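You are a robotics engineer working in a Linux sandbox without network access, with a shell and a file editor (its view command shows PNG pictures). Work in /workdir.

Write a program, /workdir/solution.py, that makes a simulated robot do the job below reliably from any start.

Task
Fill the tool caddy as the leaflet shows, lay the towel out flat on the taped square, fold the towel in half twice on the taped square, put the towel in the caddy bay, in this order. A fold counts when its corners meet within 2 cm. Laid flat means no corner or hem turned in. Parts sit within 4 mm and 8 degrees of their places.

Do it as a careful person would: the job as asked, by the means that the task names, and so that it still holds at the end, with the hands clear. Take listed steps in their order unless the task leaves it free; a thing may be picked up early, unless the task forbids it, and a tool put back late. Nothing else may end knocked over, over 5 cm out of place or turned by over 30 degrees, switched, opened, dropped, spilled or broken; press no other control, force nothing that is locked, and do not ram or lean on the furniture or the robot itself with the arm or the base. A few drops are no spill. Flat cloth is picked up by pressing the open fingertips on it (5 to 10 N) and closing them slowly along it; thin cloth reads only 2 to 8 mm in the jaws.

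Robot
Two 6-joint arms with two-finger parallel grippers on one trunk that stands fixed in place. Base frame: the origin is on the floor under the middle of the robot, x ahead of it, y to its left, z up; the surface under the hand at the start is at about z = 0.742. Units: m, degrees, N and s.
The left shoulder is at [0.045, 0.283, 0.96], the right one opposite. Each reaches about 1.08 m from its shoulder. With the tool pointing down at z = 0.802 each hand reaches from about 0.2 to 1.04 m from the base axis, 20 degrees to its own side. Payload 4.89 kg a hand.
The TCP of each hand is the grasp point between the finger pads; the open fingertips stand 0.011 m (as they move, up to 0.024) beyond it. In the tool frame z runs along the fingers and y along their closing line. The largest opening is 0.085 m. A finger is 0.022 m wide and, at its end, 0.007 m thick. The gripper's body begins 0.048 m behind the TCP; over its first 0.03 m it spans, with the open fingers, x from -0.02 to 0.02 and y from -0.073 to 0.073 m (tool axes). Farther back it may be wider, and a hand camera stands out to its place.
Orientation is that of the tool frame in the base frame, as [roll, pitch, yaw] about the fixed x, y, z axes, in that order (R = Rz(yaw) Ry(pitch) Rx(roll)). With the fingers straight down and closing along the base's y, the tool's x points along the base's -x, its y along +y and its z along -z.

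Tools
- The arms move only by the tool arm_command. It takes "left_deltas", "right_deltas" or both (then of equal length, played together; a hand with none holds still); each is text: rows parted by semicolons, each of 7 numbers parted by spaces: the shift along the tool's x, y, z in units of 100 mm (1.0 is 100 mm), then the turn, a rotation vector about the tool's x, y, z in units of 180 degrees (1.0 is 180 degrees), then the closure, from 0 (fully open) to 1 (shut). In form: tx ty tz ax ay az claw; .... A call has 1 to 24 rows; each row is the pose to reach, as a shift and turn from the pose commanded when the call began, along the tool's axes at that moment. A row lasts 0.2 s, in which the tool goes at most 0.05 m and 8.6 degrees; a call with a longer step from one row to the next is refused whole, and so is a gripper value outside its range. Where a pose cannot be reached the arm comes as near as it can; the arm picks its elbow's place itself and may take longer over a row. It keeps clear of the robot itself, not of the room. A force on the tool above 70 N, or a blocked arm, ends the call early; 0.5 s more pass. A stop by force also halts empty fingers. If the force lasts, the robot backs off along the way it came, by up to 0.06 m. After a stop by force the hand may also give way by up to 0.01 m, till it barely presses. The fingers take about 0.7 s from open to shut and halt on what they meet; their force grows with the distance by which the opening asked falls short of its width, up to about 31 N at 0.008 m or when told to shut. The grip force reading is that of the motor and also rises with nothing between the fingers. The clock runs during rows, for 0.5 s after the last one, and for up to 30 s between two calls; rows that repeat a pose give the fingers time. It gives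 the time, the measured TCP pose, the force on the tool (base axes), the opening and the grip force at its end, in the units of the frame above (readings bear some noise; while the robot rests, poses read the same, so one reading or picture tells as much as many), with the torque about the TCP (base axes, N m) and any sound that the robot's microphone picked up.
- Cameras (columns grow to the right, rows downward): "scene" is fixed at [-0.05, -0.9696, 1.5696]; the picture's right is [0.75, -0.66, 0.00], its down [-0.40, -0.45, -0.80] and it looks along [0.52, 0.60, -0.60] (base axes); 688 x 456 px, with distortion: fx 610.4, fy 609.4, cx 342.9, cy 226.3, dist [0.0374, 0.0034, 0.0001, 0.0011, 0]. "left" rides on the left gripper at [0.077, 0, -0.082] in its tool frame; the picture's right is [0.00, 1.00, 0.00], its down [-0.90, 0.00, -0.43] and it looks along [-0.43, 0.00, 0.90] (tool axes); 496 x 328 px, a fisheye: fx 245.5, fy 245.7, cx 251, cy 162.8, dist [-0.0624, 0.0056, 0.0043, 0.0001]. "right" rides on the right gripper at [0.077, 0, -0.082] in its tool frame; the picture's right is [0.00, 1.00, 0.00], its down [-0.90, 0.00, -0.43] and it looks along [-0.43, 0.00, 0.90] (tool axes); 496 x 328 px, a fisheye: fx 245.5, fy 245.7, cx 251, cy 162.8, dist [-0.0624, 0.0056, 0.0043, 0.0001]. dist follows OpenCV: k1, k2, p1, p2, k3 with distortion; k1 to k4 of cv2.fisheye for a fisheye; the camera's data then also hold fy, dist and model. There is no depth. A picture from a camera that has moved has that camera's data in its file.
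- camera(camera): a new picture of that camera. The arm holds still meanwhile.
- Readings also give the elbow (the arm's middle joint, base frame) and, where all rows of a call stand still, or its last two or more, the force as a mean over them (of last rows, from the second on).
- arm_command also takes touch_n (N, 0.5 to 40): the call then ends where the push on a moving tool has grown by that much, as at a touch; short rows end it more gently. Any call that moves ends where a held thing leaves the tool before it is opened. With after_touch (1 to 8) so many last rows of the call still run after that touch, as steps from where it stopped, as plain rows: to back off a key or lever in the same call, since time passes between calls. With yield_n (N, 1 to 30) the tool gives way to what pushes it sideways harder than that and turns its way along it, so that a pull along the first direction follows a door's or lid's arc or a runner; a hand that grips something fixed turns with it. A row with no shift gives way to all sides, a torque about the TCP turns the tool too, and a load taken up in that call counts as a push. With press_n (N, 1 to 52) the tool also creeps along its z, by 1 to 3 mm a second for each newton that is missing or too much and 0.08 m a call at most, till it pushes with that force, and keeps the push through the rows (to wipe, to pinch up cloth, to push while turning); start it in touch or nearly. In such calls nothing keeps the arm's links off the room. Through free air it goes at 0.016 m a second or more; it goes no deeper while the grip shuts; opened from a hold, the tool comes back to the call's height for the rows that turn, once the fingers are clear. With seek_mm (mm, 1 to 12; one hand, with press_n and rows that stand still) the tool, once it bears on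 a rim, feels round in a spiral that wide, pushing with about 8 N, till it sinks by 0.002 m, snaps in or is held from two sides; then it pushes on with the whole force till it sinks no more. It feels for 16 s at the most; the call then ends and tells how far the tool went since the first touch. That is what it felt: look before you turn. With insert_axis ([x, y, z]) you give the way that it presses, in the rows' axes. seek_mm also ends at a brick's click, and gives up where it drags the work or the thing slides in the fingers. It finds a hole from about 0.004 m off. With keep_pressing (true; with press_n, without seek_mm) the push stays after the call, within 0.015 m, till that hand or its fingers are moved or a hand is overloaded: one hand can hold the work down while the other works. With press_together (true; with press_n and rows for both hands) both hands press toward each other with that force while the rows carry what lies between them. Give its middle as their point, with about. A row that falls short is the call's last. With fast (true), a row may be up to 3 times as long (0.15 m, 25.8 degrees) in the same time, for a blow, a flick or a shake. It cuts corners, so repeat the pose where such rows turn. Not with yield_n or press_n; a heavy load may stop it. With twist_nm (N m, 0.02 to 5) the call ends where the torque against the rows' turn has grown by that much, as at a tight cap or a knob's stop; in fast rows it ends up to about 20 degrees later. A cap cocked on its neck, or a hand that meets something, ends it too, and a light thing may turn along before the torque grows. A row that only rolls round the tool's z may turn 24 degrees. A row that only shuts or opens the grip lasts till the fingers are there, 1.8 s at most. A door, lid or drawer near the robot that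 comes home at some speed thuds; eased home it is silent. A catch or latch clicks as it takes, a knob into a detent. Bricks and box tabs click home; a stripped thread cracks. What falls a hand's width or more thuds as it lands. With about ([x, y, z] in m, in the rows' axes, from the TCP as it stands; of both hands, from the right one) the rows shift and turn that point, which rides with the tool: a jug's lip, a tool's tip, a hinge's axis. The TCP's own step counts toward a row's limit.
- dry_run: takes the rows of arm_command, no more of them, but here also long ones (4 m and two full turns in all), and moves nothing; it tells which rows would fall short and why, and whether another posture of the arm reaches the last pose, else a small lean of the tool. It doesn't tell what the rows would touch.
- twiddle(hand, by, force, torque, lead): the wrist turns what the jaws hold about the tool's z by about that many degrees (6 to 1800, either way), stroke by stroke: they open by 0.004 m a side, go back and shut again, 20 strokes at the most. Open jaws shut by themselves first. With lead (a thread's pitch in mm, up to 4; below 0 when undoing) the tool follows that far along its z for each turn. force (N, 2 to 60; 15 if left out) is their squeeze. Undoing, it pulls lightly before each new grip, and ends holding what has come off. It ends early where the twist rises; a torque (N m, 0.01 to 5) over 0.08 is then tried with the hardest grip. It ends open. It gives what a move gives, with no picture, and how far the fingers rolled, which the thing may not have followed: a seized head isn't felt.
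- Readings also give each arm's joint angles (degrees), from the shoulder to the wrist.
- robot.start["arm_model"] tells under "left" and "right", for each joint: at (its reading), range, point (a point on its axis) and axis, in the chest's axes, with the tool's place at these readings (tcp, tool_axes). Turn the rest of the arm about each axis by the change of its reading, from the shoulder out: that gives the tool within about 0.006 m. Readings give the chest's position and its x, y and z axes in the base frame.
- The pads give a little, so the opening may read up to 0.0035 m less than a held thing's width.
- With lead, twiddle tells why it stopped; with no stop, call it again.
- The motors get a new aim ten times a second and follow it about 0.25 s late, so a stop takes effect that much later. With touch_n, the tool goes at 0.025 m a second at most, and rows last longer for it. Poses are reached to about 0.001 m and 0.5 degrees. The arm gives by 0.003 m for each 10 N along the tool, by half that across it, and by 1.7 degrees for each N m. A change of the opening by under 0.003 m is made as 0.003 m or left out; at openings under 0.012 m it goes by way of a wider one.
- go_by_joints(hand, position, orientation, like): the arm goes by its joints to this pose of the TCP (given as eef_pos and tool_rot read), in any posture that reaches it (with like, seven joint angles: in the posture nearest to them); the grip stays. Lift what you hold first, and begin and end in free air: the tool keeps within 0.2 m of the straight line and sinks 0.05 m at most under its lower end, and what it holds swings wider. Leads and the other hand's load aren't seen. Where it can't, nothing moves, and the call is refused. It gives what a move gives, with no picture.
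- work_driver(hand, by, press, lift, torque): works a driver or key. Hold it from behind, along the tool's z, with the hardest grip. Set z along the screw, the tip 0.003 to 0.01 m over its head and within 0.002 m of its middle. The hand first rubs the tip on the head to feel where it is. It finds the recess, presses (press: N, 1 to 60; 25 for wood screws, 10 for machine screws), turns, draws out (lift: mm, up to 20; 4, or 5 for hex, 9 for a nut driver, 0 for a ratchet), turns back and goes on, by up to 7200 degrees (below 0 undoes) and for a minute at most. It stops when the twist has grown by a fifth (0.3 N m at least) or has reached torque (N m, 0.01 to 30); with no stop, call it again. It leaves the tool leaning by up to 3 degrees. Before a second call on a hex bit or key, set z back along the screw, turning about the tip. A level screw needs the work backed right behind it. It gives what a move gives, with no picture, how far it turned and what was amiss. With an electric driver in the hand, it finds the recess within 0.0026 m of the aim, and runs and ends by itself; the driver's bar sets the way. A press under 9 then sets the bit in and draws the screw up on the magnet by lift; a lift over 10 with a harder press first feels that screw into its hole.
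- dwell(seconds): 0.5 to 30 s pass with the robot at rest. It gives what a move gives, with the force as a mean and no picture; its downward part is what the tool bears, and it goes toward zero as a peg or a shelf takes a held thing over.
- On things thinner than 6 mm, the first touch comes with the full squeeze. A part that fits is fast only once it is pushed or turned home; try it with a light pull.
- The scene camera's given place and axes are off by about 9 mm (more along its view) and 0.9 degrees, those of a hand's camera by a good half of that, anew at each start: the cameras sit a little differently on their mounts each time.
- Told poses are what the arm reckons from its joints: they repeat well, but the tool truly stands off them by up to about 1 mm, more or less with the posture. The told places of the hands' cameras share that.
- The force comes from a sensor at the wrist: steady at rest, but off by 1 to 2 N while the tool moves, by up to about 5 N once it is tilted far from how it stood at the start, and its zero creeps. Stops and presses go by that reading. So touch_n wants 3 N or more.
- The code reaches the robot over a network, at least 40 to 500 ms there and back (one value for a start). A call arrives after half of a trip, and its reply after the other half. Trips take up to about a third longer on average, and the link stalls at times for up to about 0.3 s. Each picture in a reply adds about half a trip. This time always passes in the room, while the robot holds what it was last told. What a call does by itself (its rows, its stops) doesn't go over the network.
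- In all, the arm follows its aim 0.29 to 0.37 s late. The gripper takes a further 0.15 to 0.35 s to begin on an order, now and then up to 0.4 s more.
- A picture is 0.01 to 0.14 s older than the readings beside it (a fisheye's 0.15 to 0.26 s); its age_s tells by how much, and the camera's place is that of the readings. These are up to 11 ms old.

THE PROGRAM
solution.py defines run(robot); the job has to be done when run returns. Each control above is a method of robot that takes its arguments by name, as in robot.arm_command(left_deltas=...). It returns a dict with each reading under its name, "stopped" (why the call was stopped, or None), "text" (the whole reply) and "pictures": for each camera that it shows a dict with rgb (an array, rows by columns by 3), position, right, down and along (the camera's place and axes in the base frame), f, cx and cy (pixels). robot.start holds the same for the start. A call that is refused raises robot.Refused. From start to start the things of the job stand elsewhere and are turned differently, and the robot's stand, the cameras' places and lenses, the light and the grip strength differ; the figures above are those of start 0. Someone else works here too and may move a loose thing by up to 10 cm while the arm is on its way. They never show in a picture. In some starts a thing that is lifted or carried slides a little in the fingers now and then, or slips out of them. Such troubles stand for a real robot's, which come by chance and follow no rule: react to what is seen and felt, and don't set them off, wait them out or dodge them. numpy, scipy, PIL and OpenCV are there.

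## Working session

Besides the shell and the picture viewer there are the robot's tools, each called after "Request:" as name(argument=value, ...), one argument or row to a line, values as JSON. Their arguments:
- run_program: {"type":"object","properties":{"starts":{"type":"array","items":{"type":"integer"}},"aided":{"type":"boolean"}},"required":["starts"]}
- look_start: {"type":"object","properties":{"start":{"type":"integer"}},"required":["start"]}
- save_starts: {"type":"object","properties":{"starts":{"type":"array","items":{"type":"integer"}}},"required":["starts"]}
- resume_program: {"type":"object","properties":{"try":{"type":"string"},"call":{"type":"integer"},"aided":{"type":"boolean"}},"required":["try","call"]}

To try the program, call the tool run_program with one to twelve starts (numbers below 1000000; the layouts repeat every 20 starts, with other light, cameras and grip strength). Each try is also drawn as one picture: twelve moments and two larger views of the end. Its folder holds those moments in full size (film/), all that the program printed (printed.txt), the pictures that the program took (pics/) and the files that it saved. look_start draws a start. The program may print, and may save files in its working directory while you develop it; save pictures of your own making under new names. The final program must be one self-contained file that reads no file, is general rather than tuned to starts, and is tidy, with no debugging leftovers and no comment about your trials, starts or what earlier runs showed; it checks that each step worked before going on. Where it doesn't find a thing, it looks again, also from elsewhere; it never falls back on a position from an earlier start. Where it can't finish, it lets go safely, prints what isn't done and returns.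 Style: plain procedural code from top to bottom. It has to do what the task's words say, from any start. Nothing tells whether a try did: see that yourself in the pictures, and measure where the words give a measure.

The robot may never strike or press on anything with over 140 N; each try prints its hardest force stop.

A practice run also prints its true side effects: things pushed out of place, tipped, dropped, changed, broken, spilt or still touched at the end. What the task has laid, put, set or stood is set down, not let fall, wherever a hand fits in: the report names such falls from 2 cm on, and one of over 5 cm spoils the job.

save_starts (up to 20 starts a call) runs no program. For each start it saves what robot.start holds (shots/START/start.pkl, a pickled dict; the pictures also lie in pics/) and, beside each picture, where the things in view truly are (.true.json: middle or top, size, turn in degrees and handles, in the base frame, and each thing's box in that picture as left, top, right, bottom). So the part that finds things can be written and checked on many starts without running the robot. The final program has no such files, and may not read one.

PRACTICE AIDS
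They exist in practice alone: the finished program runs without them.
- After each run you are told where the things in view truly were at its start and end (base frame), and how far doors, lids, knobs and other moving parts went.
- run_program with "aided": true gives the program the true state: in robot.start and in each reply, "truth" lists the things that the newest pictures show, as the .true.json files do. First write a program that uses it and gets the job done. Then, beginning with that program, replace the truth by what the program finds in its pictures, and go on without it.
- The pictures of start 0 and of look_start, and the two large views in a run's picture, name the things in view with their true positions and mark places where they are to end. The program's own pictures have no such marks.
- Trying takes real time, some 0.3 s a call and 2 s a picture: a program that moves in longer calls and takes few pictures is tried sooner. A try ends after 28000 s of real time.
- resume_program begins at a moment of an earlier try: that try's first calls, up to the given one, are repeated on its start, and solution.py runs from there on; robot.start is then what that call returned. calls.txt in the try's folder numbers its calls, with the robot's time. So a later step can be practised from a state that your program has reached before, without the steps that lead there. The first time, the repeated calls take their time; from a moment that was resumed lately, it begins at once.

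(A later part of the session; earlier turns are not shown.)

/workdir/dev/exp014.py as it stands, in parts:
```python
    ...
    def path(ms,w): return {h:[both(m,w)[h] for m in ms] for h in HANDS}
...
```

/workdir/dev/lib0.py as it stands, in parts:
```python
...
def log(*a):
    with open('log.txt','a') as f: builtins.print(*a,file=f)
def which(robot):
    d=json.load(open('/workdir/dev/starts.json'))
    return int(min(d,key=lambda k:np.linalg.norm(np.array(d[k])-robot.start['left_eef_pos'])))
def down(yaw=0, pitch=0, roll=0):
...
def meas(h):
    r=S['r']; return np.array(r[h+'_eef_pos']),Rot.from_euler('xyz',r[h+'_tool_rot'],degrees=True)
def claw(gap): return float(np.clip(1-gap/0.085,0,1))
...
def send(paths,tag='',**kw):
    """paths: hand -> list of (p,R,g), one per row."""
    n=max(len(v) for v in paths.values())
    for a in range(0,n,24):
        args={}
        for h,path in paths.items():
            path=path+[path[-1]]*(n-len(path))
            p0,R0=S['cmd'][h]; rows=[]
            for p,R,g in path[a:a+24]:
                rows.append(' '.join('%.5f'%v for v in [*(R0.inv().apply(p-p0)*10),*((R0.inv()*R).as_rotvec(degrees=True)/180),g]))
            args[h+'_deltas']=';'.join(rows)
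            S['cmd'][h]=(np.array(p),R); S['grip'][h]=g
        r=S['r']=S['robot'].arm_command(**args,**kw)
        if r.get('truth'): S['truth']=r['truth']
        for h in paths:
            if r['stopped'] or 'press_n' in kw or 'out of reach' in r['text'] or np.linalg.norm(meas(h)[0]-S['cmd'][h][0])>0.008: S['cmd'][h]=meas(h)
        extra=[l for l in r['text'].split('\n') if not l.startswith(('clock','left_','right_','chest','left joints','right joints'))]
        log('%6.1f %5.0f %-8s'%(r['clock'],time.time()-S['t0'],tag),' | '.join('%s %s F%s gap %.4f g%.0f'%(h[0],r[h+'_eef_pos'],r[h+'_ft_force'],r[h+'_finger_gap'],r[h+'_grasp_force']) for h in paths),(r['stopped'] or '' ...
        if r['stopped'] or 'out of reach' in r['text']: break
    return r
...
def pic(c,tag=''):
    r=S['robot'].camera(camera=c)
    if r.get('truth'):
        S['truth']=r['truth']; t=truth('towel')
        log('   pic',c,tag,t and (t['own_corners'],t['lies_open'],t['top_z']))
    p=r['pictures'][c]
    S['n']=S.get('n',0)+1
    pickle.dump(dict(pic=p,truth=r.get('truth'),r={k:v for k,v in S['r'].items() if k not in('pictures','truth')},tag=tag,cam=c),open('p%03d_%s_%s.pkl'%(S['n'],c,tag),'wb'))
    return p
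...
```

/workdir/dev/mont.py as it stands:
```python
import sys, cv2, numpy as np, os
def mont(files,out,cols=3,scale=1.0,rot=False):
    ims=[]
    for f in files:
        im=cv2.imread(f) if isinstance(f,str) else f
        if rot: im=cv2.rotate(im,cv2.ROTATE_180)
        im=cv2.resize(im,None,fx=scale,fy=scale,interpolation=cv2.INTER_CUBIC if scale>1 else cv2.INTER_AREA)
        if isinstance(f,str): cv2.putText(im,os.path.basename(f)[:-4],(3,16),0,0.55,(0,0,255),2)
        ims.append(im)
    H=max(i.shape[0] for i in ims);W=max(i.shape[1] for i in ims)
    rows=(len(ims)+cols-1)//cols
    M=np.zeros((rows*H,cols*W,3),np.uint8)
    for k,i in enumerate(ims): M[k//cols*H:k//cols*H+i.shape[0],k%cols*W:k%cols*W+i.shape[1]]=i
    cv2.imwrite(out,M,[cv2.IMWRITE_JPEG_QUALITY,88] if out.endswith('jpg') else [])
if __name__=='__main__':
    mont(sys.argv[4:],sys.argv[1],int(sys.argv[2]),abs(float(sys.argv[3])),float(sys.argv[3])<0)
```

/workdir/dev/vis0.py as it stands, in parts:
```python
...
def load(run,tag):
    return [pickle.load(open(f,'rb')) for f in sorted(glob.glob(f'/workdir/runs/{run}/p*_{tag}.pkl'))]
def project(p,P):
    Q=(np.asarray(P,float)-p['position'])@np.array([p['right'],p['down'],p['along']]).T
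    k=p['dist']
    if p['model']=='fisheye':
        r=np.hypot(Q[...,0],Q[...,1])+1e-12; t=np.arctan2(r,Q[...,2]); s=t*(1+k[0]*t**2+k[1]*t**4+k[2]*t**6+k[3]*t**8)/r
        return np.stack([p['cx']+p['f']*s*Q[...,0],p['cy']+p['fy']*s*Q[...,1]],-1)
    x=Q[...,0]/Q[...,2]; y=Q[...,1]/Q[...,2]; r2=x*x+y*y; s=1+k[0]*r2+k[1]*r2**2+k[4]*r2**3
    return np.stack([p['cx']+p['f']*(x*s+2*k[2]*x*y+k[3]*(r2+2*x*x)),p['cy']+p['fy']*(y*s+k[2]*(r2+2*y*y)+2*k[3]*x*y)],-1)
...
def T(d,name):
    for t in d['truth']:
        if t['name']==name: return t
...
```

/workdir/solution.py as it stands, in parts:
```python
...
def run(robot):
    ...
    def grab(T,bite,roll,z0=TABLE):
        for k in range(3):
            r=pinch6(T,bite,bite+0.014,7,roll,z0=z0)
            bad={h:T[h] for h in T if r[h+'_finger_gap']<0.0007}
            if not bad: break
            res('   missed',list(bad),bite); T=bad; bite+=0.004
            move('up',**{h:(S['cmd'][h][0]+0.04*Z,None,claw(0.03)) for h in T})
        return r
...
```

```bash
cd /workdir; cat > dev/ba.py <<'E'
import sys; sys.path.insert(0,'/workdir/dev')
from vis0 import *
from scipy.optimize import least_squares
from scipy.spatial.transform import Rotation as Rot
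from scipy.ndimage import map_coordinates, gaussian_filter1d
def corr(p,m):
    A=np.array([p['right'],p['down'],p['along']]); B=Rot.from_rotvec(m[3:]).as_matrix().T@A
    return dict(p,position=np.array(p['position'])+m[:3]@A,right=B[0],down=B[1],along=B[2])
def circle(p,L,c,r,reach):
    a=np.linspace(0,2*np.pi,48,endpoint=False); n=np.stack([np.cos(a),np.sin(a),0*a],1); s=np.arange(-reach,reach+1e-9,0.0002)
    uv=project(p,c+(r+s)[None,:,None]*n[:,None])
    if uv.min()<2 or uv[...,0].max()>493 or uv[...,1].max()>325: return None
    v=map_coordinates(L,[uv[...,1],uv[...,0]],order=1)
    g=gaussian_filter1d(v,2.5,axis=1,order=1); k=g.argmax(1); w=np.clip(g.max(1),0,None); w=np.sqrt(np.minimum(w/np.median(w),1.5))
    f=least_squares(lambda x:w*(n[:,:2]@x[:2]+x[2]-s[k])/0.0004,[0,0,0],loss='cauchy',x_scale=0.001)
    return c+[f.x[0],f.x[1],0],r+f.x[2],np.median(abs(f.fun))
if __name__=='__main__':
  HY=np.array([0.094,0.0245,-0.028,-0.0675,-0.1035]); RR=[0.025,0.023,0.011,0.007,0.0048]
  def holes(pose,HY,z=0.77,HX=np.zeros(5)):
    c,s=np.cos(pose[2]),np.sin(pose[2]); return np.stack([pose[0]-s*HY+c*HX,pose[1]+c*HY+s*HX,z+0*HY],1)
  data=[]
  for st in (0,1,2,3,5,6,10,15):
    D=[load(f'006_start{st}','block%d'%k) for k in range(4)]; D=[d[0] for d in D if d]
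    t=T(D[0],'tool caddy'); a=np.radians(t['yaw']+90); pose=np.r_[np.array(t['centre'][:2])+0.115*np.array([np.cos(a),np.sin(a)]),a]
    obs=[]; rad=[]
    for d in D:
        p=d['pic']; L=p['rgb'].astype(float).mean(2); Lb=cv2.GaussianBlur(L,(0,0),1)
        best=min(((dx,dy) for dx in np.arange(-.014,.0141,.001) for dy in np.arange(-.014,.0141,.001)),key=lambda o:(lambda uv:map_coordinates(Lb,uv.T[::-1],order=1,cval=40)[2:].sum())(project(p,holes(pose+[*o,0],HY))))
        for i,c in enumerate(holes(pose+[*best,0],HY)):
            o=circle(p,L,c,RR[i],0.004)
            if o: o=circle(p,L,o[0],RR[i],0.002)
            if o and o[2]<0.6: obs.append((p,i,project(p,o[0]))); rad.append((i,o[1]))
    data.append((st,t,pose,obs,rad))
  def resid(x):
    out=[]
    for k,(st,t,pose,obs,rad) in enumerate(data):
        y=x[6+9*k:15+9*k]; H=holes(pose+y[:3],HY+x[:5],0.77+x[5])
        out+=[(project(corr(p,y[3:]),H[i])-uv)/0.4 for p,i,uv in obs]+[y[3:6]/0.003,y[6:]/0.006,y[:2]/0.002]
    return np.concatenate(out)
  f=least_squares(resid,np.zeros(6+9*len(data)),loss='soft_l1',x_scale=0.001); x=f.x
  print((HY+x[:5]).round(4),0.77+x[5],np.median(abs(f.fun))*0.4)
  for k,(st,t,pose,obs,rad) in enumerate(data):
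    y=x[6+9*k:15+9*k]; a=pose[2]; rad=np.array(rad)
    print(st,len(obs),'along %.1f across %.1f yaw %.2f'%(1000*(y[0]*np.cos(a)+y[1]*np.sin(a)),1000*(-y[0]*np.sin(a)+y[1]*np.cos(a)),np.degrees(y[2])),(y[3:6]*1000).round(1),np.degrees(y[6:]).round(2),[round(1000*np.median(rad[rad[:,0]==i,1]),1) for i in range(5)])
E
python3 dev/ba.py
```

```text
[ 0.091   0.0219 -0.0309 -0.0706 -0.1074] 0.7690412373450066 0.1657143349618977
0 17 along -0.5 across 0.8 yaw 0.23 [ 1.9  0.4 -7.6] [-0.27  0.02 -0.08] [np.float64(24.5), np.float64(22.5), np.float64(10.5), np.float64(6.5), np.float64(4.5)]
1 16 along 0.4 across -0.8 yaw -0.52 [-3.1 -1.4  1.5] [-0.18 -0.18 -0.1 ] [np.float64(25.5), np.float64(23.5), np.float64(11.1), np.float64(6.8), np.float64(4.8)]
2 18 along 0.5 across 1.0 yaw 0.53 [ 3.8  1.8 -1.6] [ 0.03 -0.02  0.06] [np.float64(25.0), np.float64(23.1), np.float64(10.9), np.float64(6.7), np.float64(4.7)]
3 15 along -0.9 across -0.6 yaw -1.00 [ 2.   3.  -5.3] [-0.21  0.3   0.12] [np.float64(24.5), np.float64(22.5), np.float64(10.5), np.float64(6.5), np.float64(4.4)]
5 17 along 0.1 across -0.9 yaw -0.67 [-1.8 -1.4  1.4] [-0.19  0.21  0.43] [np.float64(25.1), np.float64(23.5), np.float64(10.8), np.float64(6.5), np.float64(4.3)]
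6 16 along -0.3 across 1.1 yaw 0.12 [ 2.4  4.4 10.2] [-0.12  0.42  0.12] [np.float64(25.1), np.float64(24.0), np.float64(11.3), np.float64(6.9), np.float64(4.7)]
10 17 along 0.0 across -1.3 yaw -0.08 [-2.2 -1.   6.3] [-0.1   0.    0.32] [np.float64(25.6), np.float64(23.9), np.float64(11.2), np.float64(6.9), np.float64(4.6)]
15 17 along -0.5 across 0.7 yaw 0.29 [4.5 1.5 4.5] [-0.32 -0.01  0.04] [np.float64(25.4), np.float64(23.6), np.float64(11.0), np.float64(6.7), np.float64(4.5)]
```

```bash
cd /workdir
cat > prog.py <<'E'
"""Fills the tool caddy, lays the towel flat, folds it twice and puts it in the caddy's bay."""
from types import SimpleNamespace

import cv2
import numpy as np
from scipy.ndimage import gaussian_filter1d, map_coordinates
from scipy.optimize import least_squares
from scipy.spatial.transform import Rotation

# Lengths are in metres and angles in degrees. The place of a thing on the table is (x, y, yaw).
X, Y, Z = np.eye(3)
HANDS = ("left", "right")
TABLE = 0.742
OPEN = 0.085
CAMERA = np.array([0.077, 0.0, -0.082])      # in the tool frame
TABLE_COLOUR = np.array([0.51, 0.685, 0.60])  # where white is (1, 1, 1)

# The caddy's frame lies in the middle of its block; the bay is at -x and the holes run along y.
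BLOCK_TOP = 0.770
BLOCK_SIZE = (0.074, 0.244)
BAY_MIDDLE, BAY_SIZE, BAY_FLOOR = -0.152, (0.228, 0.242), 0.746
# The tray's frame lies in its middle; the parts stand along x.
TRAY_SIZE, TRAY_RIM, TRAY_FLOOR = (0.300, 0.085), 0.751, 0.746

# In the leaflet's order. stand: x on the tray; hole, bore, floor: y, radius and bottom of its hole;
# grip: the TCP's height over its foot; width: what the jaws read; turn: the hand's yaw on the tray.
PARTS = [
    dict(name="mortar", stand=-0.113, hole=0.0910, bore=0.0250, floor=0.758, grip=0.036, width=0.058, turn=0),
    dict(name="sieve", stand=-0.040, hole=0.0219, bore=0.0232, floor=0.758, grip=0.037, width=0.050, turn=0),
    dict(name="pestle", stand=0.018, hole=-0.0309, bore=0.0110, floor=0.748, grip=0.064, width=0.014, turn=0),
    dict(name="brush", stand=0.069, hole=-0.0706, bore=0.0068, floor=0.748, grip=0.064, width=0.012, turn=0),
    dict(name="spatula", stand=0.120, hole=-0.1074, bore=0.0046, floor=0.748, grip=0.069, width=0.008, turn=90),
]


class Unfinished(Exception):
    """A step could not be done."""


# ---------------------------------------------------------------- geometry

def unit(v):
    return np.asarray(v, float) / np.linalg.norm(v)


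def heading(yaw):
    return np.array([np.cos(np.radians(yaw)), np.sin(np.radians(yaw)), 0.0])


def bearing(v):
    return np.degrees(np.arctan2(v[1], v[0]))


def nearest(angle, to, period=360):
    return (angle - to + period / 2) % period - period / 2 + to


def level(p, z):
    return np.array([p[0], p[1], z])


def placed(place, points):
    """Points given in the frame of a thing on the table, in the base frame."""
    return Rotation.from_euler("z", place[2], degrees=True).apply(points) + level(place, 0.0)


def down(yaw, pitch=0.0):
    """Fingers down and closing across the heading yaw, the camera behind them; pitch tips them ahead."""
    return Rotation.from_euler("ZY", [yaw, 180 - pitch], degrees=True)


def finger_length(gap):
    """How far the fingertips stand beyond the TCP."""
    return np.interp(gap, [0, 0.02, 0.035, 0.05, 0.06, 0.07, 0.085],
                     [0.024, 0.0238, 0.023, 0.0215, 0.0195, 0.017, 0.012])


def arm_stretch(hand, p, turn):
    """How far the wrist is from the shoulder, in the plane of the arm."""
    side = 1 if hand == "left" else -1
    axis = turn.apply(Z)
    wrist = p - 0.242 * axis - [0.06, 0.42 * side, 0.96]
    azimuth = bearing(wrist) + side * np.degrees(np.arcsin(min(1.0, 0.134 / np.hypot(*wrist[:2]))))
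    normal = heading(azimuth + 90)
    wrist = wrist - 0.1 * unit(np.cross(axis, normal))
    return np.linalg.norm(wrist - normal * (wrist @ normal))


def leaned(hand, p, turn, limit=0.80):
    """The orientation turn, leaned away from the shoulder as far as it takes to reach p."""
    axis = unit(np.cross(p - [0.06, 0.42 if hand == "left" else -0.42, 0], Z))
    for angle in range(0, 60, 2):
        lean = Rotation.from_rotvec(axis * angle, degrees=True) * turn
        if arm_stretch(hand, p, lean) < limit:
            break
    return lean


# ---------------------------------------------------------------- moving

def pose(bot, hand):
    return (np.array(bot.reading[hand + "_eef_pos"]),
            Rotation.from_euler("xyz", bot.reading[hand + "_tool_rot"], degrees=True))


def gap(bot, hand):
    return bot.reading[hand + "_finger_gap"]


def plan_rows(bot, ways, step, rows):
    """Cuts the ways of one or both hands into rows that pass their waypoints at the same moments."""
    paths = {hand: [(*pose(bot, hand), bot.opening[hand])] for hand in ways}
    for k in range(max(map(len, ways.values()))):
        legs, count = {}, rows
        for hand, way in ways.items():
            start = paths[hand][-1]
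            given = (*way[min(k, len(way) - 1)], None, None, None)
            p, turn, opening = (old if new is None else new for old, new in zip(start, given))
            legs[hand] = start, p - start[0], (start[1].inv() * turn).as_rotvec(), opening - start[2]
            count = max(count, np.linalg.norm(legs[hand][1]) / step, np.degrees(np.linalg.norm(legs[hand][2])) / 8)
        count = int(np.ceil(count))
        for hand, ((p, turn, opening), shift, spin, widen) in legs.items():
            paths[hand] += [(p + f * shift, turn * Rotation.from_rotvec(f * spin), opening + f * widen)
                            for f in np.arange(1, count + 1) / count]
    return paths


def move(bot, ways, step=0.045, rows=1, hold=0, **options):
    """Moves the hands through waypoints (TCP place, orientation, opening; None or left out keeps it).

    Returns False where a touch, a force or the arm's reach cut the move short.
    """
    paths = {hand: path + path[-1:] * hold for hand, path in plan_rows(bot, ways, step, rows).items()}
    for first in range(0, len(paths[next(iter(ways))]) - 1, 24):
        deltas = {}
        for hand, path in paths.items():
            origin, back = path[first][0], path[first][1].inv()
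            lines = []
            for p, turn, opening in path[first + 1:first + 25]:
                row = [*back.apply(p - origin) * 10, *(back * turn).as_rotvec() / np.pi, np.clip(1 - opening / OPEN, 0, 1)]
                lines.append(" ".join("%.5f" % v for v in row))
                bot.opening[hand] = opening
            deltas[hand + "_deltas"] = ";".join(lines)
        bot.reading = bot.robot.arm_command(**deltas, **options)
        if bot.reading["stopped"] or "out of reach" in bot.reading["text"]:
            return False
    return True


def travel(bot, ways, **how):
    """A move through free air, which has to arrive."""
    if not move(bot, ways, **how):
        ends = {hand: path[-1][0] for hand, path in plan_rows(bot, ways, 1.0, 1).items()}
        if bot.reading["stopped"] or any(np.linalg.norm(pose(bot, h)[0] - ends[h]) > 0.02 for h in ways):
            raise Unfinished("an arm was stopped on its way")


def hop(bot, hand, p, turn, opening=None, height=0.90):
    """Goes to a pose, staying over height on the way."""
    here, held = pose(bot, hand)
    way = [(p, turn, opening)]
    if p[2] < height:
        way.insert(0, (level(p, height), leaned(hand, level(p, height), turn), opening))
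    if here[2] < height - 0.002:
        way.insert(0, (level(here, height), leaned(hand, level(here, height), held)))
    travel(bot, {hand: way})


# ---------------------------------------------------------------- seeing

def project(pic, points):
    """Pixel coordinates (column, row) of points in the base frame."""
    q = (points - pic.position) @ pic.axes.T
    r = np.hypot(q[..., 0], q[..., 1]) + 1e-12
    angle = np.arctan2(r, q[..., 2])
    scale = angle * np.polyval([*pic.dist[::-1], 1.0], np.minimum(angle, 1.4) ** 2) / r
    return pic.centre + pic.focal * scale[..., None] * q[..., :2]


def sample(pic, image, points):
    uv = project(pic, points)
    return map_coordinates(image, [uv[..., 1], uv[..., 0]], order=1, output=float)


def remounted(pic, error):
    """The picture with its camera shifted (error[:3]) and turned (error[3:], radians) in its own axes."""
    position, axes = pic.told
    return SimpleNamespace(**{**vars(pic), "position": position + error[:3] @ axes,
                              "axes": Rotation.from_rotvec(error[3:]).as_matrix().T @ axes})


def white_balance(rgb):
    """The gains that give the green table top its known colour."""
    pixels = rgb.reshape(-1, 3)
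    pixels = pixels[(pixels[:, 1] > 35) & (pixels[:, 1] > pixels[:, 2]) & (pixels[:, 1] < 240)]
    greenness = np.log(pixels[:, 1] / (pixels[:, 0] + 1))
    return TABLE_COLOUR / np.median(pixels[greenness > np.percentile(greenness, 92) - 0.08], axis=0)


def ramp(v, low, high):
    return np.clip((v - low) / (high - low), 0, 1)


def describe(raw, error, gain, tcp, turn, opening):
    """A hand camera's picture as maps of its colours, and of where the fingers leave the view free."""
    told = np.array(raw["position"]), np.array([raw["right"], raw["down"], raw["along"]])
    pic = remounted(SimpleNamespace(told=told, dist=list(raw["dist"]), centre=np.array([raw["cx"], raw["cy"]]),
                                    focal=np.array([raw["f"], raw["fy"]])), error)
    pic.rgb = (raw["rgb"] * gain).astype(np.float32)
    red, green, blue = np.log(cv2.GaussianBlur(pic.rgb, (0, 0), 0.7) + 0.03).transpose(2, 0, 1)
    pic.light = pic.rgb.mean(axis=2)
    lit = ramp(pic.light, 0.15, 0.25)
    pic.blue = ramp(blue - green, 0.15, 0.35) * ramp(pic.light, 0.05, 0.12)
    pic.green = ramp(green - red, 0.10, 0.20) * ramp(blue - green, 0.15, 0.0) * lit
    pic.yellow = ramp(green - blue, 0.35, 0.7) * lit
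    pic.red = ramp(red - green, 0.3, 0.6) * (1 - pic.yellow) * lit
    pic.white = ramp(pic.light, 0.35, 0.55) * (1 - pic.green) * (1 - pic.blue) * (1 - pic.yellow) * (1 - pic.red)

    free = cv2.morphologyEx((raw["rgb"].max(axis=2) > 12).astype(np.uint8), cv2.MORPH_CLOSE, np.ones((41, 41)))
    free = cv2.erode(free, np.ones((7, 7)), borderValue=0)
    for side in (-1, 1):
        for x, ys, zs in ((0.014, (-0.003, 0.017), (-0.03, finger_length(opening) + 0.002)),
                          (0.021, (-0.012, 0.036), (-0.07, finger_length(opening) - 0.034))):
            box = [[a, side * (opening / 2 + b), c] for a in (-x, 0, x) for b in ys for c in zs]
            cv2.fillConvexPoly(free, cv2.convexHull(project(pic, tcp + turn.apply(box)).astype(np.int32)), 0)
    pic.free = free.astype(np.float32)
    return pic


def look(bot, hand):
    raw = bot.robot.camera(camera=hand)["pictures"][hand]
    if hand not in bot.gain:
        bot.gain[hand] = white_balance(raw["rgb"].astype(float))
    return describe(raw, bot.mount[hand], bot.gain[hand], *pose(bot, hand), gap(bot, hand))


def look_from(bot, hand, eye, yaw, pitch=0.0, opening=None):
    """Takes the camera to the point eye and takes a picture."""
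    turn = down(yaw, pitch)
    turn = leaned(hand, eye - turn.apply(CAMERA), turn)
    hop(bot, hand, eye - turn.apply(CAMERA), turn, opening)
    return look(bot, hand)


def grid(place, size, cell, z):
    """Points on a level rectangle about a place; the first index runs along its x."""
    xs, ys = (cell * np.arange(-int(s / 2 / cell), int(s / 2 / cell) + 1) for s in size)
    x, y = np.meshgrid(xs, ys, indexing="ij")
    return level(place, z) + x[..., None] * heading(place[2]) + y[..., None] * heading(place[2] + 90)


def within(points, middle, size):
    return (abs(points[..., 0] - middle[0]) < size[0] / 2) & (abs(points[..., 1] - middle[1]) < size[1] / 2)


def match(pic, pattern, around, span, yaws, z, cell):
    """The place within span of around where a pattern fits best, and its score (1 at best).

    pattern(points) gives (colour, region, weight) triples for points in the thing's own frame.
    """
    extent = 0.0
    probe = grid((0, 0, 0), (1.0, 1.0), 0.01, 0.0)
    for _, region, _ in pattern(probe):
        extent = max(extent, 2 * np.linalg.norm(probe[region], axis=1).max() + 0.02)
    ground = grid((*around[:2], 0), (2 * span + extent,) * 2, cell, z)
    free = sample(pic, pic.free, ground)
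    maps = {colour: (sample(pic, getattr(pic, colour), ground) * free).astype(np.float32)
            for colour, _, _ in pattern(probe)}
    best = (-np.inf, None)
    for yaw in yaws:
        own = grid((0, 0, -yaw), (extent, extent), cell, 0.0)
        score = sum(cv2.matchTemplate(maps[colour], (weight * region / region.sum()).astype(np.float32), cv2.TM_CCORR)
                    for colour, region, weight in pattern(own))
        i, j = np.unravel_index(score.argmax(), score.shape)
        if score[i, j] > best[0]:
            best = (score[i, j], np.array([*ground[i + len(own) // 2, j + len(own) // 2, :2], yaw]))
    return best[1], best[0]


def circle(radius, z, count=48):
    normals = np.array([heading(a) for a in np.arange(count) * 360 / count])
    return normals * radius + z * Z, normals


def rectangle(size, z, spacing=0.004, corner=0.01):
    points, normals = [], []
    for axis, other in ((0, 1), (1, 0)):
        along = np.arange(corner - size[other] / 2, size[other] / 2 - corner, spacing)
        for side in (-1, 1):
            normal = side * np.eye(3)[axis]
            points += [normal * size[axis] / 2 + t * np.eye(3)[other] + z * Z for t in along]
            normals += [normal] * len(along)
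    return np.array(points), np.array(normals)


def fit_outline(pic, image, outline, place, reaches):
    """Snaps an outline (points, normals) onto the edges where the image rises along the normals.

    Gives the place, how far the outline had to swell, the edge points seen and which of them agree.
    """
    place, swell = np.array(place, float), 0.0
    for reach in reaches:
        normals = placed((0, 0, place[2]), outline[1])
        points = placed(place, outline[0]) + swell * normals
        steps = np.linspace(-reach, reach, 41)
        lines = points[:, None] + steps[:, None] * normals[:, None]
        pixel = np.linalg.norm(points.mean(axis=0) - pic.position) / pic.focal[0]
        rise = gaussian_filter1d(sample(pic, image, lines), 0.6 * pixel * 20 / reach, axis=1, order=1, mode="nearest")
        offsets, strength = steps[rise.argmax(axis=1)], np.maximum(rise.max(axis=1), 0)
        strength *= sample(pic, pic.free, lines).min(axis=1) > 0.5
        weight = np.sqrt(np.minimum(strength / (np.percentile(strength, 70) + 1e-9), 1.0))
        basis = np.c_[normals[:, :2], np.cross(points - level(place, 0), normals)[:, 2], np.ones(len(points))]
        change = least_squares(lambda v: np.r_[weight * (basis @ v - offsets) / (0.5 * pixel), v / [0.01, 0.01, 0.1, 0.002]],
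                               np.zeros(4), loss="cauchy", x_scale=0.001).x
        place += [change[0], change[1], np.degrees(change[2])]
        swell += change[3]
    agree = (abs(basis @ change - offsets) < pixel) & (weight > 0.35)
    return SimpleNamespace(place=place, swell=swell, seen=points + offsets[:, None] * normals, agree=agree)


def fit_mount(sightings, place):
    """How the camera sits on its mount, from edges of one thing seen in several pictures.

    Each sighting is (picture, points seen, the same points and their normals in the thing's frame).
    """
    rays = [(seen - pic.position) @ pic.axes.T for pic, seen, _, _ in sightings]

    def misfit(v):
        errors = [v[:6] / [0.003, 0.003, 0.006, 0.006, 0.006, 0.006]]
        for ray, (pic, _, points, normals) in zip(rays, sightings):
            pic = remounted(pic, v[:6])
            direction = ray @ pic.axes
            hits = pic.position + direction * ((points[:, 2] - pic.position[2]) / direction[:, 2])[:, None]
            off = np.sum((hits - placed(v[6:], points)) * placed((0, 0, v[8]), normals), axis=1)
            errors.append(off * pic.focal[0] / np.linalg.norm(ray, axis=1))
        return np.concatenate(errors)

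    fit = least_squares(misfit, np.r_[np.zeros(6), place], loss="soft_l1", f_scale=0.7, x_scale="jac")
    return fit.x[:6], fit.x[6:], np.median(abs(fit.fun[6:]))


# ---------------------------------------------------------------- the caddy and the tray

def caddy_pattern(points):
    block = within(points, (0, 0), BLOCK_SIZE)
    around = within(points, (0, 0), np.add(BLOCK_SIZE, 0.03)) & ~block
    walls = within(points, (BAY_MIDDLE, 0), BAY_SIZE) & ~within(points, (BAY_MIDDLE, 0), np.subtract(BAY_SIZE, 0.06))
    return [("blue", block, 0.8), ("blue", around, -0.8), ("white", walls, 0.2)]


def tray_pattern(points):
    tray = within(points, (0, 0), TRAY_SIZE)
    around = within(points, (0, 0), np.add(TRAY_SIZE, 0.03)) & ~tray
    return [("white", tray, 0.5), ("green", tray, -1.0), ("green", around, 0.5), ("white", around, -0.3)]


def find_caddy(pic, around, span):
    """The caddy's place, or None."""
    place, score = match(pic, caddy_pattern, around, span, range(-180, 180, 6), BLOCK_TOP, 0.005)
    if score < 0.35:
        return None
    return match(pic, caddy_pattern, place, 0.008, place[2] + np.arange(-5, 5.1, 1.0), BLOCK_TOP, 0.002)[0]


def find_hole(pic, caddy, part):
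    """The rim of the part's hole as fit_outline gives it, or None where it is filled or hidden."""
    middle = placed(caddy, [0, part["hole"], BLOCK_TOP])
    points, normals = circle(part["bore"], 0.0)
    spots = grid(caddy, (0.02, 0.02), 0.001, 0.0).reshape(-1, 1, 3) + (middle - level(caddy, 0))
    contrast = sum(side * np.log(sample(pic, pic.light * pic.blue.clip(0.0, 1.0) ** 0 * (1 - pic.white), spots + points + side * 0.0015 * normals) + 0.05)
                   for side in (-1, 1)).clip(-0.5, 0.5).mean(axis=1)
    rim = fit_outline(pic, pic.light, circle(part["bore"], BLOCK_TOP), (*spots[contrast.argmax(), 0, :2], caddy[2]),
                      (0.003, 0.002))
    return rim if rim.agree.mean() > 0.6 and abs(rim.swell) < 0.002 else None
E
cat > dev/off.py <<'E'
import sys; sys.path.insert(0,'/workdir'); sys.path.insert(0,'/workdir/dev')
import prog as P, numpy as np, cv2, time, glob, pickle
from vis0 import load,T,N,top,virt
from mont import mont
from scipy.spatial.transform import Rotation as Rot
def desc(d,mount=None,gain=None):
    h=d['cam']; r=d['r']
    if gain is None: gain=d.get('gain'); gain=P.white_balance(d['pic']['rgb'].astype(float)) if gain is None else gain
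    if mount is None: mount=d.get('mount',np.zeros(6))
    return P.describe(d['pic'],mount,gain,np.array(r[h+'_eef_pos']),Rot.from_euler('xyz',r[h+'_tool_rot'],degrees=True),r[h+'_finger_gap'])
def true_caddy(d):
    t=T(d,'tool caddy'); a=t['yaw']+90; return np.r_[(np.array(t['centre'])+0.115*P.heading(a))[:2],a]
def true_tray(d):
    t=T(d,'white drying tray'); return np.r_[t['centre'][:2],t['yaw']+90]
def err(a,b): return None if a is None else '[%.1f %.1f %.1f]'%(1000*(a[0]-b[0]),1000*(a[1]-b[1]),P.nearest(a[2]-b[2],0) if len(a)>2 and len(b)>2 else 0)
def classes(p):
    im=p.white[...,None]*[220,220,220]+p.blue[...,None]*[255,0,0]+p.green[...,None]*[0,160,0]+p.yellow[...,None]*[0,255,255]+p.red[...,None]*[0,0,255]
    return (im.clip(0,255)*(0.4+0.6*p.free[...,None])).astype(np.uint8)
def shown(p): return ((p.rgb[...,::-1]*200).clip(0,255)*(0.5+0.5*p.free[...,None])+(1-p.free[...,None])*[60,0,60]).clip(0,255).astype(np.uint8)
E
rm -f v/a.png; python3 - <<'E'
import sys; sys.path.insert(0,'dev')
from off import *
ims=[]
for s,tag in ((6,'overview'),(0,'block0'),(5,'part2')):
    p=desc(load(f'006_start{s}',tag)[0]); ims+=[shown(p),classes(p)]
mont(ims,'v/a.png',2,1,True)
for s in (0,1,2,3,5,6,10,15):
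    d=load(f'006_start{s}','overview')[0]; p=desc(d); t=time.time()
    c=P.find_caddy(p,(0.6,-0.2),0.3); t=time.time()-t
    tr,sc=P.match(p,P.tray_pattern,(0.55,-0.35),0.3,range(-90,90,5),P.TRAY_RIM,0.005)
    print(s,err(c,true_caddy(d)),round(t,1),err(tr,true_tray(d)),round(sc,2),end=' | ')
    for k in range(4):
        d=load(f'006_start{s}','block%d'%k)[0]; q=desc(d); c2=P.find_caddy(q,c,0.03)
        print(err(c2,true_caddy(d)),''.join('x' if P.find_hole(q,c2,part) else '.' for part in P.PARTS),end=' ')
    print()
E
```

```text
Traceback (most recent call last):
  File "<stdin>", line 11, in <module>
  File "/workdir/dev/off.py", line 14, in true_tray
    t=T(d,'white drying tray'); return np.r_[t['centre'][:2],t['yaw']+90]
                                             ~^^^^^^^^^^
TypeError: 'NoneType' object is not subscriptable
```

View /workdir/v/a.png

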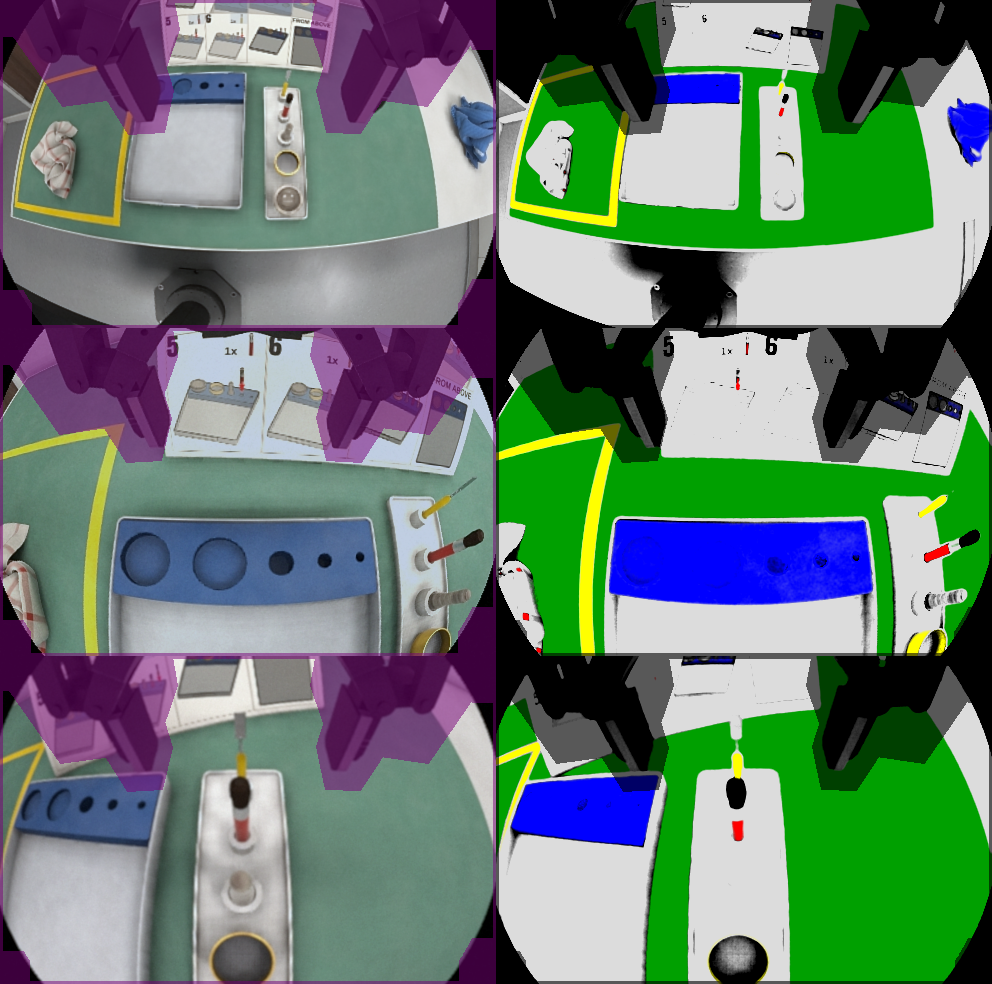

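```bash
cd /workdir; python3 - <<'E'
import re
s=open('prog.py').read()
s=s.replace("""    contrast = sum(side * np.log(sample(pic, pic.light * pic.blue.clip(0.0, 1.0) ** 0 * (1 - pic.white), spots + points + side * 0.0015 * normals) + 0.05)
                   for side in (-1, 1)).clip(-0.5, 0.5).mean(axis=1)
""","""    outside, inside = (sample(pic, pic.light * pic.blue, spots + points + side * normals) for side in (0.0015, -0.0015))
    contrast = np.log((outside + 0.05) / (inside + 0.05)).clip(-0.3, 0.3).mean(axis=1)
""")
s=s.replace("""((0.014, (-0.003, 0.017), (-0.03, finger_length(opening) + 0.002)),
                          (0.021, (-0.012, 0.036), (-0.07, finger_length(opening) - 0.034))):""","""((0.012, (-0.002, 0.014), (-0.03, finger_length(opening))),
                          (0.020, (-0.009, 0.034), (-0.07, finger_length(opening) - 0.040))):""")
open('prog.py','w').write(s)
E
python3 - <<'E'
import sys; sys.path.insert(0,'dev')
from off import *
for s in (0,1,2,3,5,6,10,15):
    d=load(f'006_start{s}','overview')[0]; p=desc(d); t=time.time()
    c=P.find_caddy(p,(0.6,-0.2),0.3); t=time.time()-t
    tr,sc=P.match(p,P.tray_pattern,(0.55,-0.35),0.3,range(-90,90,5),P.TRAY_RIM,0.005)
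    print(s,err(c,true_caddy(d)),round(t,1),err(tr,true_tray(load(f'006_start{s}','block1')[0])),round(sc,2),end=' | ')
    for k in range(4):
        d=load(f'006_start{s}','block%d'%k)[0]; q=desc(d); c2=P.find_caddy(q,c,0.03)
        print(err(c2,true_caddy(d)),''.join('x' if P.find_hole(q,c2,part) else '.' for part in P.PARTS) if c2 is not None else '',end=' ')
    print()
E
```

```text
0 [-13.8 -2.0 0.0] 0.2 [-5.0 1.0 -1.0] 0.74 | [1.2 1.0 -180.0] ....x [-0.8 -1.0 0.0] .xxxx [1.2 1.0 0.0] xxxx. [-5.8 -4.0 -180.0] ..... 
1 [-5.8 0.0 -2.0] 0.2 [-6.0 1.0 0.0] 0.82 | [1.2 2.0 179.0] ....x [4.2 -5.0 -1.0] .xxxx [-2.8 6.0 -1.0] xxxx. [-0.8 3.0 179.0] ..... 
2 [-4.4 -5.3 0.0] 0.2 [0.0 -5.0 0.0] 0.84 | [-1.4 -2.3 1.0] xxxxx [-2.4 1.7 1.0] xxxxx [2.6 -4.3 1.0] xxxx. [-2.4 -0.3 1.0] xxxxx 
3 [-10.0 -7.1 -1.0] 0.3 [-10.0 -5.0 0.0] 0.87 | [0.0 -4.1 -1.0] xxxx. [-3.0 -0.1 -1.0] xxxx. [5.0 -2.1 -1.0] xxxxx [-3.0 -4.1 -1.0] xxxx. 
5 [-5.7 -6.0 0.0] 0.2 [-3.0 -5.0 2.0] 0.71 | [-0.7 -1.0 -180.0] ...xx [1.3 -8.0 -1.0] .xxxx [-0.7 2.0 0.0] xxxx. [-2.7 -1.0 -180.0] ...xx 
6 [-6.9 -13.0 -1.0] 0.3 [-13.0 -11.0 1.0] 0.77 | [-8.9 -7.0 -180.0] ..... [-6.9 -4.0 0.0] .xxxx [1.1 3.0 0.0] xxxx. [-11.9 -5.0 -180.0] x...x 
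10 [-6.7 3.0 0.0] 0.2 [-125.0 225.0 85.0] 0.53 | [0.3 4.0 -180.0] ....x [1.3 -7.0 0.0] .xxxx [-1.7 7.0 0.0] xxxx. [-4.7 -3.0 -179.0] ..... 
15 [-7.0 -2.0 0.0] 0.2 [-7.0 -6.0 0.0] 0.82 | [-4.0 -4.0 -180.0] ....x [-5.0 -6.0 0.0] .xxxx [3.0 3.0 0.0] xxxx. [-9.0 -4.0 -179.0] ....x 
```

```bash
cd /workdir; python3 - <<'E'
s=open('prog.py').read()
i=s.index('def find_caddy')
s=s[:i]+'''def find_caddy(pic, known=None):
    """The caddy's place, near where it is known to have been or anywhere on the table; or None."""
    if known is None:
        place, score = match(pic, caddy_pattern, (0.58, -0.2), 0.33, range(-180, 180, 6), BLOCK_TOP, 0.005)
    else:
        place, score = match(pic, caddy_pattern, known, 0.13, known[2] + np.arange(-42, 43, 6), BLOCK_TOP, 0.005)
    if score < 0.35:
        return None
    return match(pic, caddy_pattern, place, 0.008, place[2] + np.arange(-5, 5.1), BLOCK_TOP, 0.002)[0]


def find_hole(pic, caddy, part):
    """The middle of the part's hole, or None where it is filled or hidden."""
    spots = grid((*placed(caddy, part["hole"] * Y)[:2], caddy[2]), (0.02, 0.02), 0.001, BLOCK_TOP).reshape(-1, 1, 3)
    points, normals = circle(part["bore"], 0.0)
    outside, inside = (sample(pic, pic.light * pic.blue, spots + points + side * normals) for side in (0.0015, -0.0015))
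    spot = spots[np.log((outside + 0.05) / (inside + 0.05)).clip(-0.3, 0.3).mean(axis=1).argmax(), 0]
    rim = fit_outline(pic, pic.light, circle(part["bore"], BLOCK_TOP), level(spot, 0), (0.003, 0.002))
    empty = sample(pic, pic.white + pic.yellow + pic.red, spot + points * 0.6).mean() < 0.1
    return level(rim.place, BLOCK_TOP) if empty and rim.agree.mean() > 0.6 and abs(rim.swell) < 0.002 else None


def sight_holes(pic, caddy):
    """The holes that a picture shows, as a sighting for fit_mount."""
    found = [(find_hole(pic, caddy, part), [0, part["hole"], BLOCK_TOP]) for part in PARTS]
    found = np.array([pair for pair in found if pair[0] is not None]).reshape(-1, 2, 3).repeat(2, axis=0)
    return pic, found[:, 0], found[:, 1], np.tile([X, Y], (len(found) // 2, 1))


def find_tray(pic, known=None):
    """The tray's place, near where it is known to have been or anywhere on the table; or None."""
    if known is None:
        place, score = match(pic, tray_pattern, (0.55, -0.35), 0.3, range(-90, 90, 5), TRAY_RIM, 0.005)
    else:
        place, score = match(pic, tray_pattern, known, 0.13, known[2] + np.arange(-40, 41, 5), TRAY_RIM, 0.005)
    if score < (0.65 if known is None else 0.35):
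        return None
    return fit_outline(pic, -pic.rgb[..., 0], rectangle(TRAY_SIZE, TRAY_RIM), place, (0.01, 0.005, 0.003))
'''
open('prog.py','w').write(s)
E
python3 - <<'E'
import sys; sys.path.insert(0,'dev')
from off import *
for s in (1,2,3,5,6,15):
    d=load(f'006_start{s}','overview')[0]; p=desc(d); g=P.white_balance(d['pic']['rgb'].astype(float))
    c=P.find_caddy(p); tr=P.find_tray(p).place
    S=[]
    for k in range(4):
        d=load(f'006_start{s}','block%d'%k)[0]; q=desc(d,gain=g); S.append(P.sight_holes(q,P.find_caddy(q,c)))
    m,c,e=P.fit_mount(S,c)
    print(s,err(c,true_caddy(d)),round(e,2),(m[:3]*1000).round(1),np.degrees(m[3:]).round(2))
    for k in range(5):
        d=load(f'006_start{s}','part%d'%k)[0]; q=desc(d,m,g); f=P.find_tray(q,tr)
        if f is None: print('none',end=' '); continue
        print(err(P.placed(f.place,P.X*P.PARTS[k]['stand'])[:2],T(d,N[k])['centre']),'%.1f %.2f'%(f.swell*1000,f.agree.mean()),end=' ')
    print()
E
```

```text
1 [0.4 -0.7 -0.6] 0.21 [-3.3 -0.5  0.8] [-0.07 -0.13 -0.07]
[4.1 -0.4 0.0] 1.0 0.88 [3.5 0.4 0.0] 1.0 0.79 [2.4 0.1 0.0] 1.0 0.67 [1.5 -0.1 0.0] 0.9 0.52 none 
2 [1.1 -0.1 0.6] 0.35 [ 3.5  2.2 -2.3] [0.01 0.07 0.05]
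[1.0 -0.5 0.0] 1.1 0.90 [4.8 0.8 0.0] 1.0 0.82 [4.5 0.4 0.0] 1.0 0.68 [2.2 0.6 0.0] 0.9 0.52 [1.0 0.6 0.0] 0.9 0.39 
3 [-0.6 1.0 -1.0] 0.18 [ 2.7  3.7 -6.3] [-0.21  0.15  0.03]
[-0.4 1.2 0.0] 1.2 0.90 [2.7 1.0 0.0] 1.2 0.83 [1.6 1.3 0.0] 1.1 0.67 [0.7 1.4 0.0] 1.1 0.52 none 
5 [-0.0 -0.9 -0.4] 0.21 [-1.1 -0.5  0.7] [-0.04  0.1   0.15]
[0.2 -0.8 0.0] 1.5 0.90 [4.6 -0.8 0.0] 1.4 0.83 [3.6 -0.4 0.0] 1.3 0.67 [1.9 -0.9 0.0] 1.2 0.52 none 
6 [-0.1 1.3 -0.1] 0.1 [ 3.4  4.9 10.1] [-0.05  0.14  0.06]
[5.7 -0.1 0.0] 1.1 0.95 [3.4 0.1 0.0] 1.1 0.79 [2.5 -0.6 0.0] 1.1 0.64 [1.3 0.3 0.0] 1.0 0.49 none 
15 [-0.5 0.7 0.3] 0.14 [4.2 2.7 3.9] [-0.12  0.06  0.03]
[-0.1 0.7 0.0] 1.2 0.90 [3.8 0.4 0.0] 1.1 0.82 [3.3 0.8 0.0] 1.1 0.67 [1.0 -0.1 0.0] 1.1 0.51 none 
```

```bash
cd /workdir; python3 - <<'E'
s=open('prog.py').read()
s=s.replace('(0.300, 0.085), 0.751, 0.746','(0.300, 0.085), 0.756, 0.746')
s=s.replace('''    pic.yellow = ramp(green - blue, 0.35, 0.7) * lit
''','''    pic.yellow = ramp(green - blue, 0.35, 0.7) * lit
    pic.brass = ramp(green - blue, 0.15, 0.35) * (1 - pic.green) * lit
''')
s+='''

def find_bowl(pic, part, around, span, foot):
    """The foot of the mortar or the sieve, standing upright at the height foot; or None."""
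    z = foot + part["height"]
    points, normals = circle(BOWL_RADIUS, 0.0, 32)
    spots = grid(level(around, 0), (2 * span, 2 * span), 0.0015, z).reshape(-1, 1, 3)
    bare = (1 - pic.green) * (1 - pic.blue) * pic.free
    rim, inside = (sample(pic, pic.light, spots + points + side * normals) for side in (0.0012, -0.003))
    contrast = np.log((rim + 0.05) / (inside + 0.05)).clip(-0.2, 0.2).mean(axis=1) / 0.2
    brass = sample(pic, pic.brass, spots + points + 0.001 * normals).mean(axis=1)
    score = contrast * sample(pic, bare, spots + 0.7 * points).mean(axis=1) * ((brass > 0.4) == (part["name"] == "sieve"))
    if score.max() < 0.5:
        return None
    fit = fit_outline(pic, pic.light, circle(BOWL_RADIUS, z), level(spots[score.argmax(), 0], 0), (0.003, 0.002))
    print('   ',part['name'],'score %.2f brass %.2f agree %.2f swell %.1f'%(score.max(),brass[score.argmax()],fit.agree.mean(),fit.swell*1000),end=' ')
    return level(fit.place, foot) if fit.agree.mean() > 0.5 else None
'''
s=s.replace('stand=-0.113,','height=0.030, stand=-0.113,').replace('stand=-0.040,','height=0.028, stand=-0.040,').replace('stand=0.018,','height=0.074, stand=0.018,').replace('stand=0.069,','height=0.102, stand=0.069,').replace('stand=0.120,','height=0.112, stand=0.120,')
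s=s.replace('''

# In the leaflet's order.''','''
BOWL_RADIUS = 0.0235                          # inside the rim of the mortar and of the sieve

# In the leaflet's order.''')
open('prog.py','w').write(s)
E
python3 - <<'E'
import sys; sys.path.insert(0,'dev')
from off import *
for s in (1,2,3,5,6,15):
    d=load(f'006_start{s}','overview')[0]; p=desc(d); g=P.white_balance(d['pic']['rgb'].astype(float))
    c=P.find_caddy(p); tr=P.find_tray(p).place
    S=[]
    for k in range(4):
        d=load(f'006_start{s}','block%d'%k)[0]; q=desc(d,gain=g); S.append(P.sight_holes(q,P.find_caddy(q,c)))
    m,c,e=P.fit_mount(S,c)
    for k in range(5):
        d=load(f'006_start{s}','part%d'%k)[0]; q=desc(d,m,g); f=P.find_tray(q,tr)
        if f is None: print('none',end=' '); continue
        print(err(P.placed(f.place,P.X*P.PARTS[k]['stand'])[:2],T(d,N[k])['centre']),'%.1f'%(f.swell*1000),end=' ')
    print()
    for k in range(2):
        d=load(f'006_start{s}','part%d'%k)[0]; q=desc(d,m,g); b=P.find_bowl(q,P.PARTS[k],T(d,N[k])['centre'],0.11,0.746); print(b is not None and err(b[:2],T(d,N[k])['centre']),end='')
    print()
E
```

```text
[-0.3 -0.5 0.0] -0.1 [-0.7 0.3 0.0] 0.0 [-0.3 0.0 0.0] -0.0 [-0.1 -0.2 0.0] -0.1 [-0.4 -0.6 0.0] 0.0 
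    mortar score 1.00 brass 0.00 agree 1.00 swell 0.3 [0.8 -0.5 0.0]    sieve score 1.00 brass 0.85 agree 0.79 swell 0.5 [1.1 0.3 0.0]
[-0.1 -0.4 0.0] 0.0 [0.7 0.8 0.0] -0.0 [1.7 0.5 0.0] 0.0 [0.6 0.7 0.0] -0.1 [0.7 0.7 0.0] -0.1 
    mortar score 1.00 brass 0.00 agree 1.00 swell 0.3 [1.0 -0.5 0.0]    sieve score 0.99 brass 0.89 agree 0.90 swell 0.4 [1.9 0.8 0.0]
[-1.5 1.3 0.0] 0.1 [-1.3 1.0 0.0] 0.2 [-1.1 1.3 0.0] 0.2 [-0.8 1.4 0.0] 0.1 [-1.3 1.2 0.0] 0.2 
    mortar score 0.99 brass 0.00 agree 1.00 swell 0.3 [-0.1 1.3 0.0]    sieve score 1.00 brass 0.73 agree 1.00 swell 0.6 [0.4 0.9 0.0]
[-0.7 -0.8 0.0] 0.5 [0.4 -0.7 0.0] 0.4 [0.7 -0.4 0.0] 0.3 [0.3 -0.8 0.0] 0.3 [-0.2 -0.6 0.0] 0.2 
    mortar score 1.00 brass 0.00 agree 1.00 swell 0.2 [0.0 -0.5 0.0]    sieve score 1.00 brass 0.76 agree 0.92 swell 0.1 [0.7 -0.5 0.0]
[-0.5 0.1 0.0] 0.1 [-0.7 0.2 0.0] 0.1 [-0.2 -0.4 0.0] 0.1 [-0.2 0.4 0.0] 0.0 none 
    mortar score 0.96 brass 0.00 agree 1.00 swell 0.3 [0.2 0.2 0.0]    sieve score 1.00 brass 0.97 agree 0.94 swell 0.4 [0.3 0.3 0.0]
[-0.7 0.8 0.0] 0.2 [-0.3 0.1 0.0] 0.1 [0.6 0.6 0.0] 0.1 [-0.5 -0.1 0.0] 0.1 none 
    mortar score 0.99 brass 0.00 agree 0.98 swell 0.2 [-0.1 0.6 0.0]    sieve score 1.00 brass 0.74 agree 1.00 swell 0.7 [1.2 0.0 0.0]
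```

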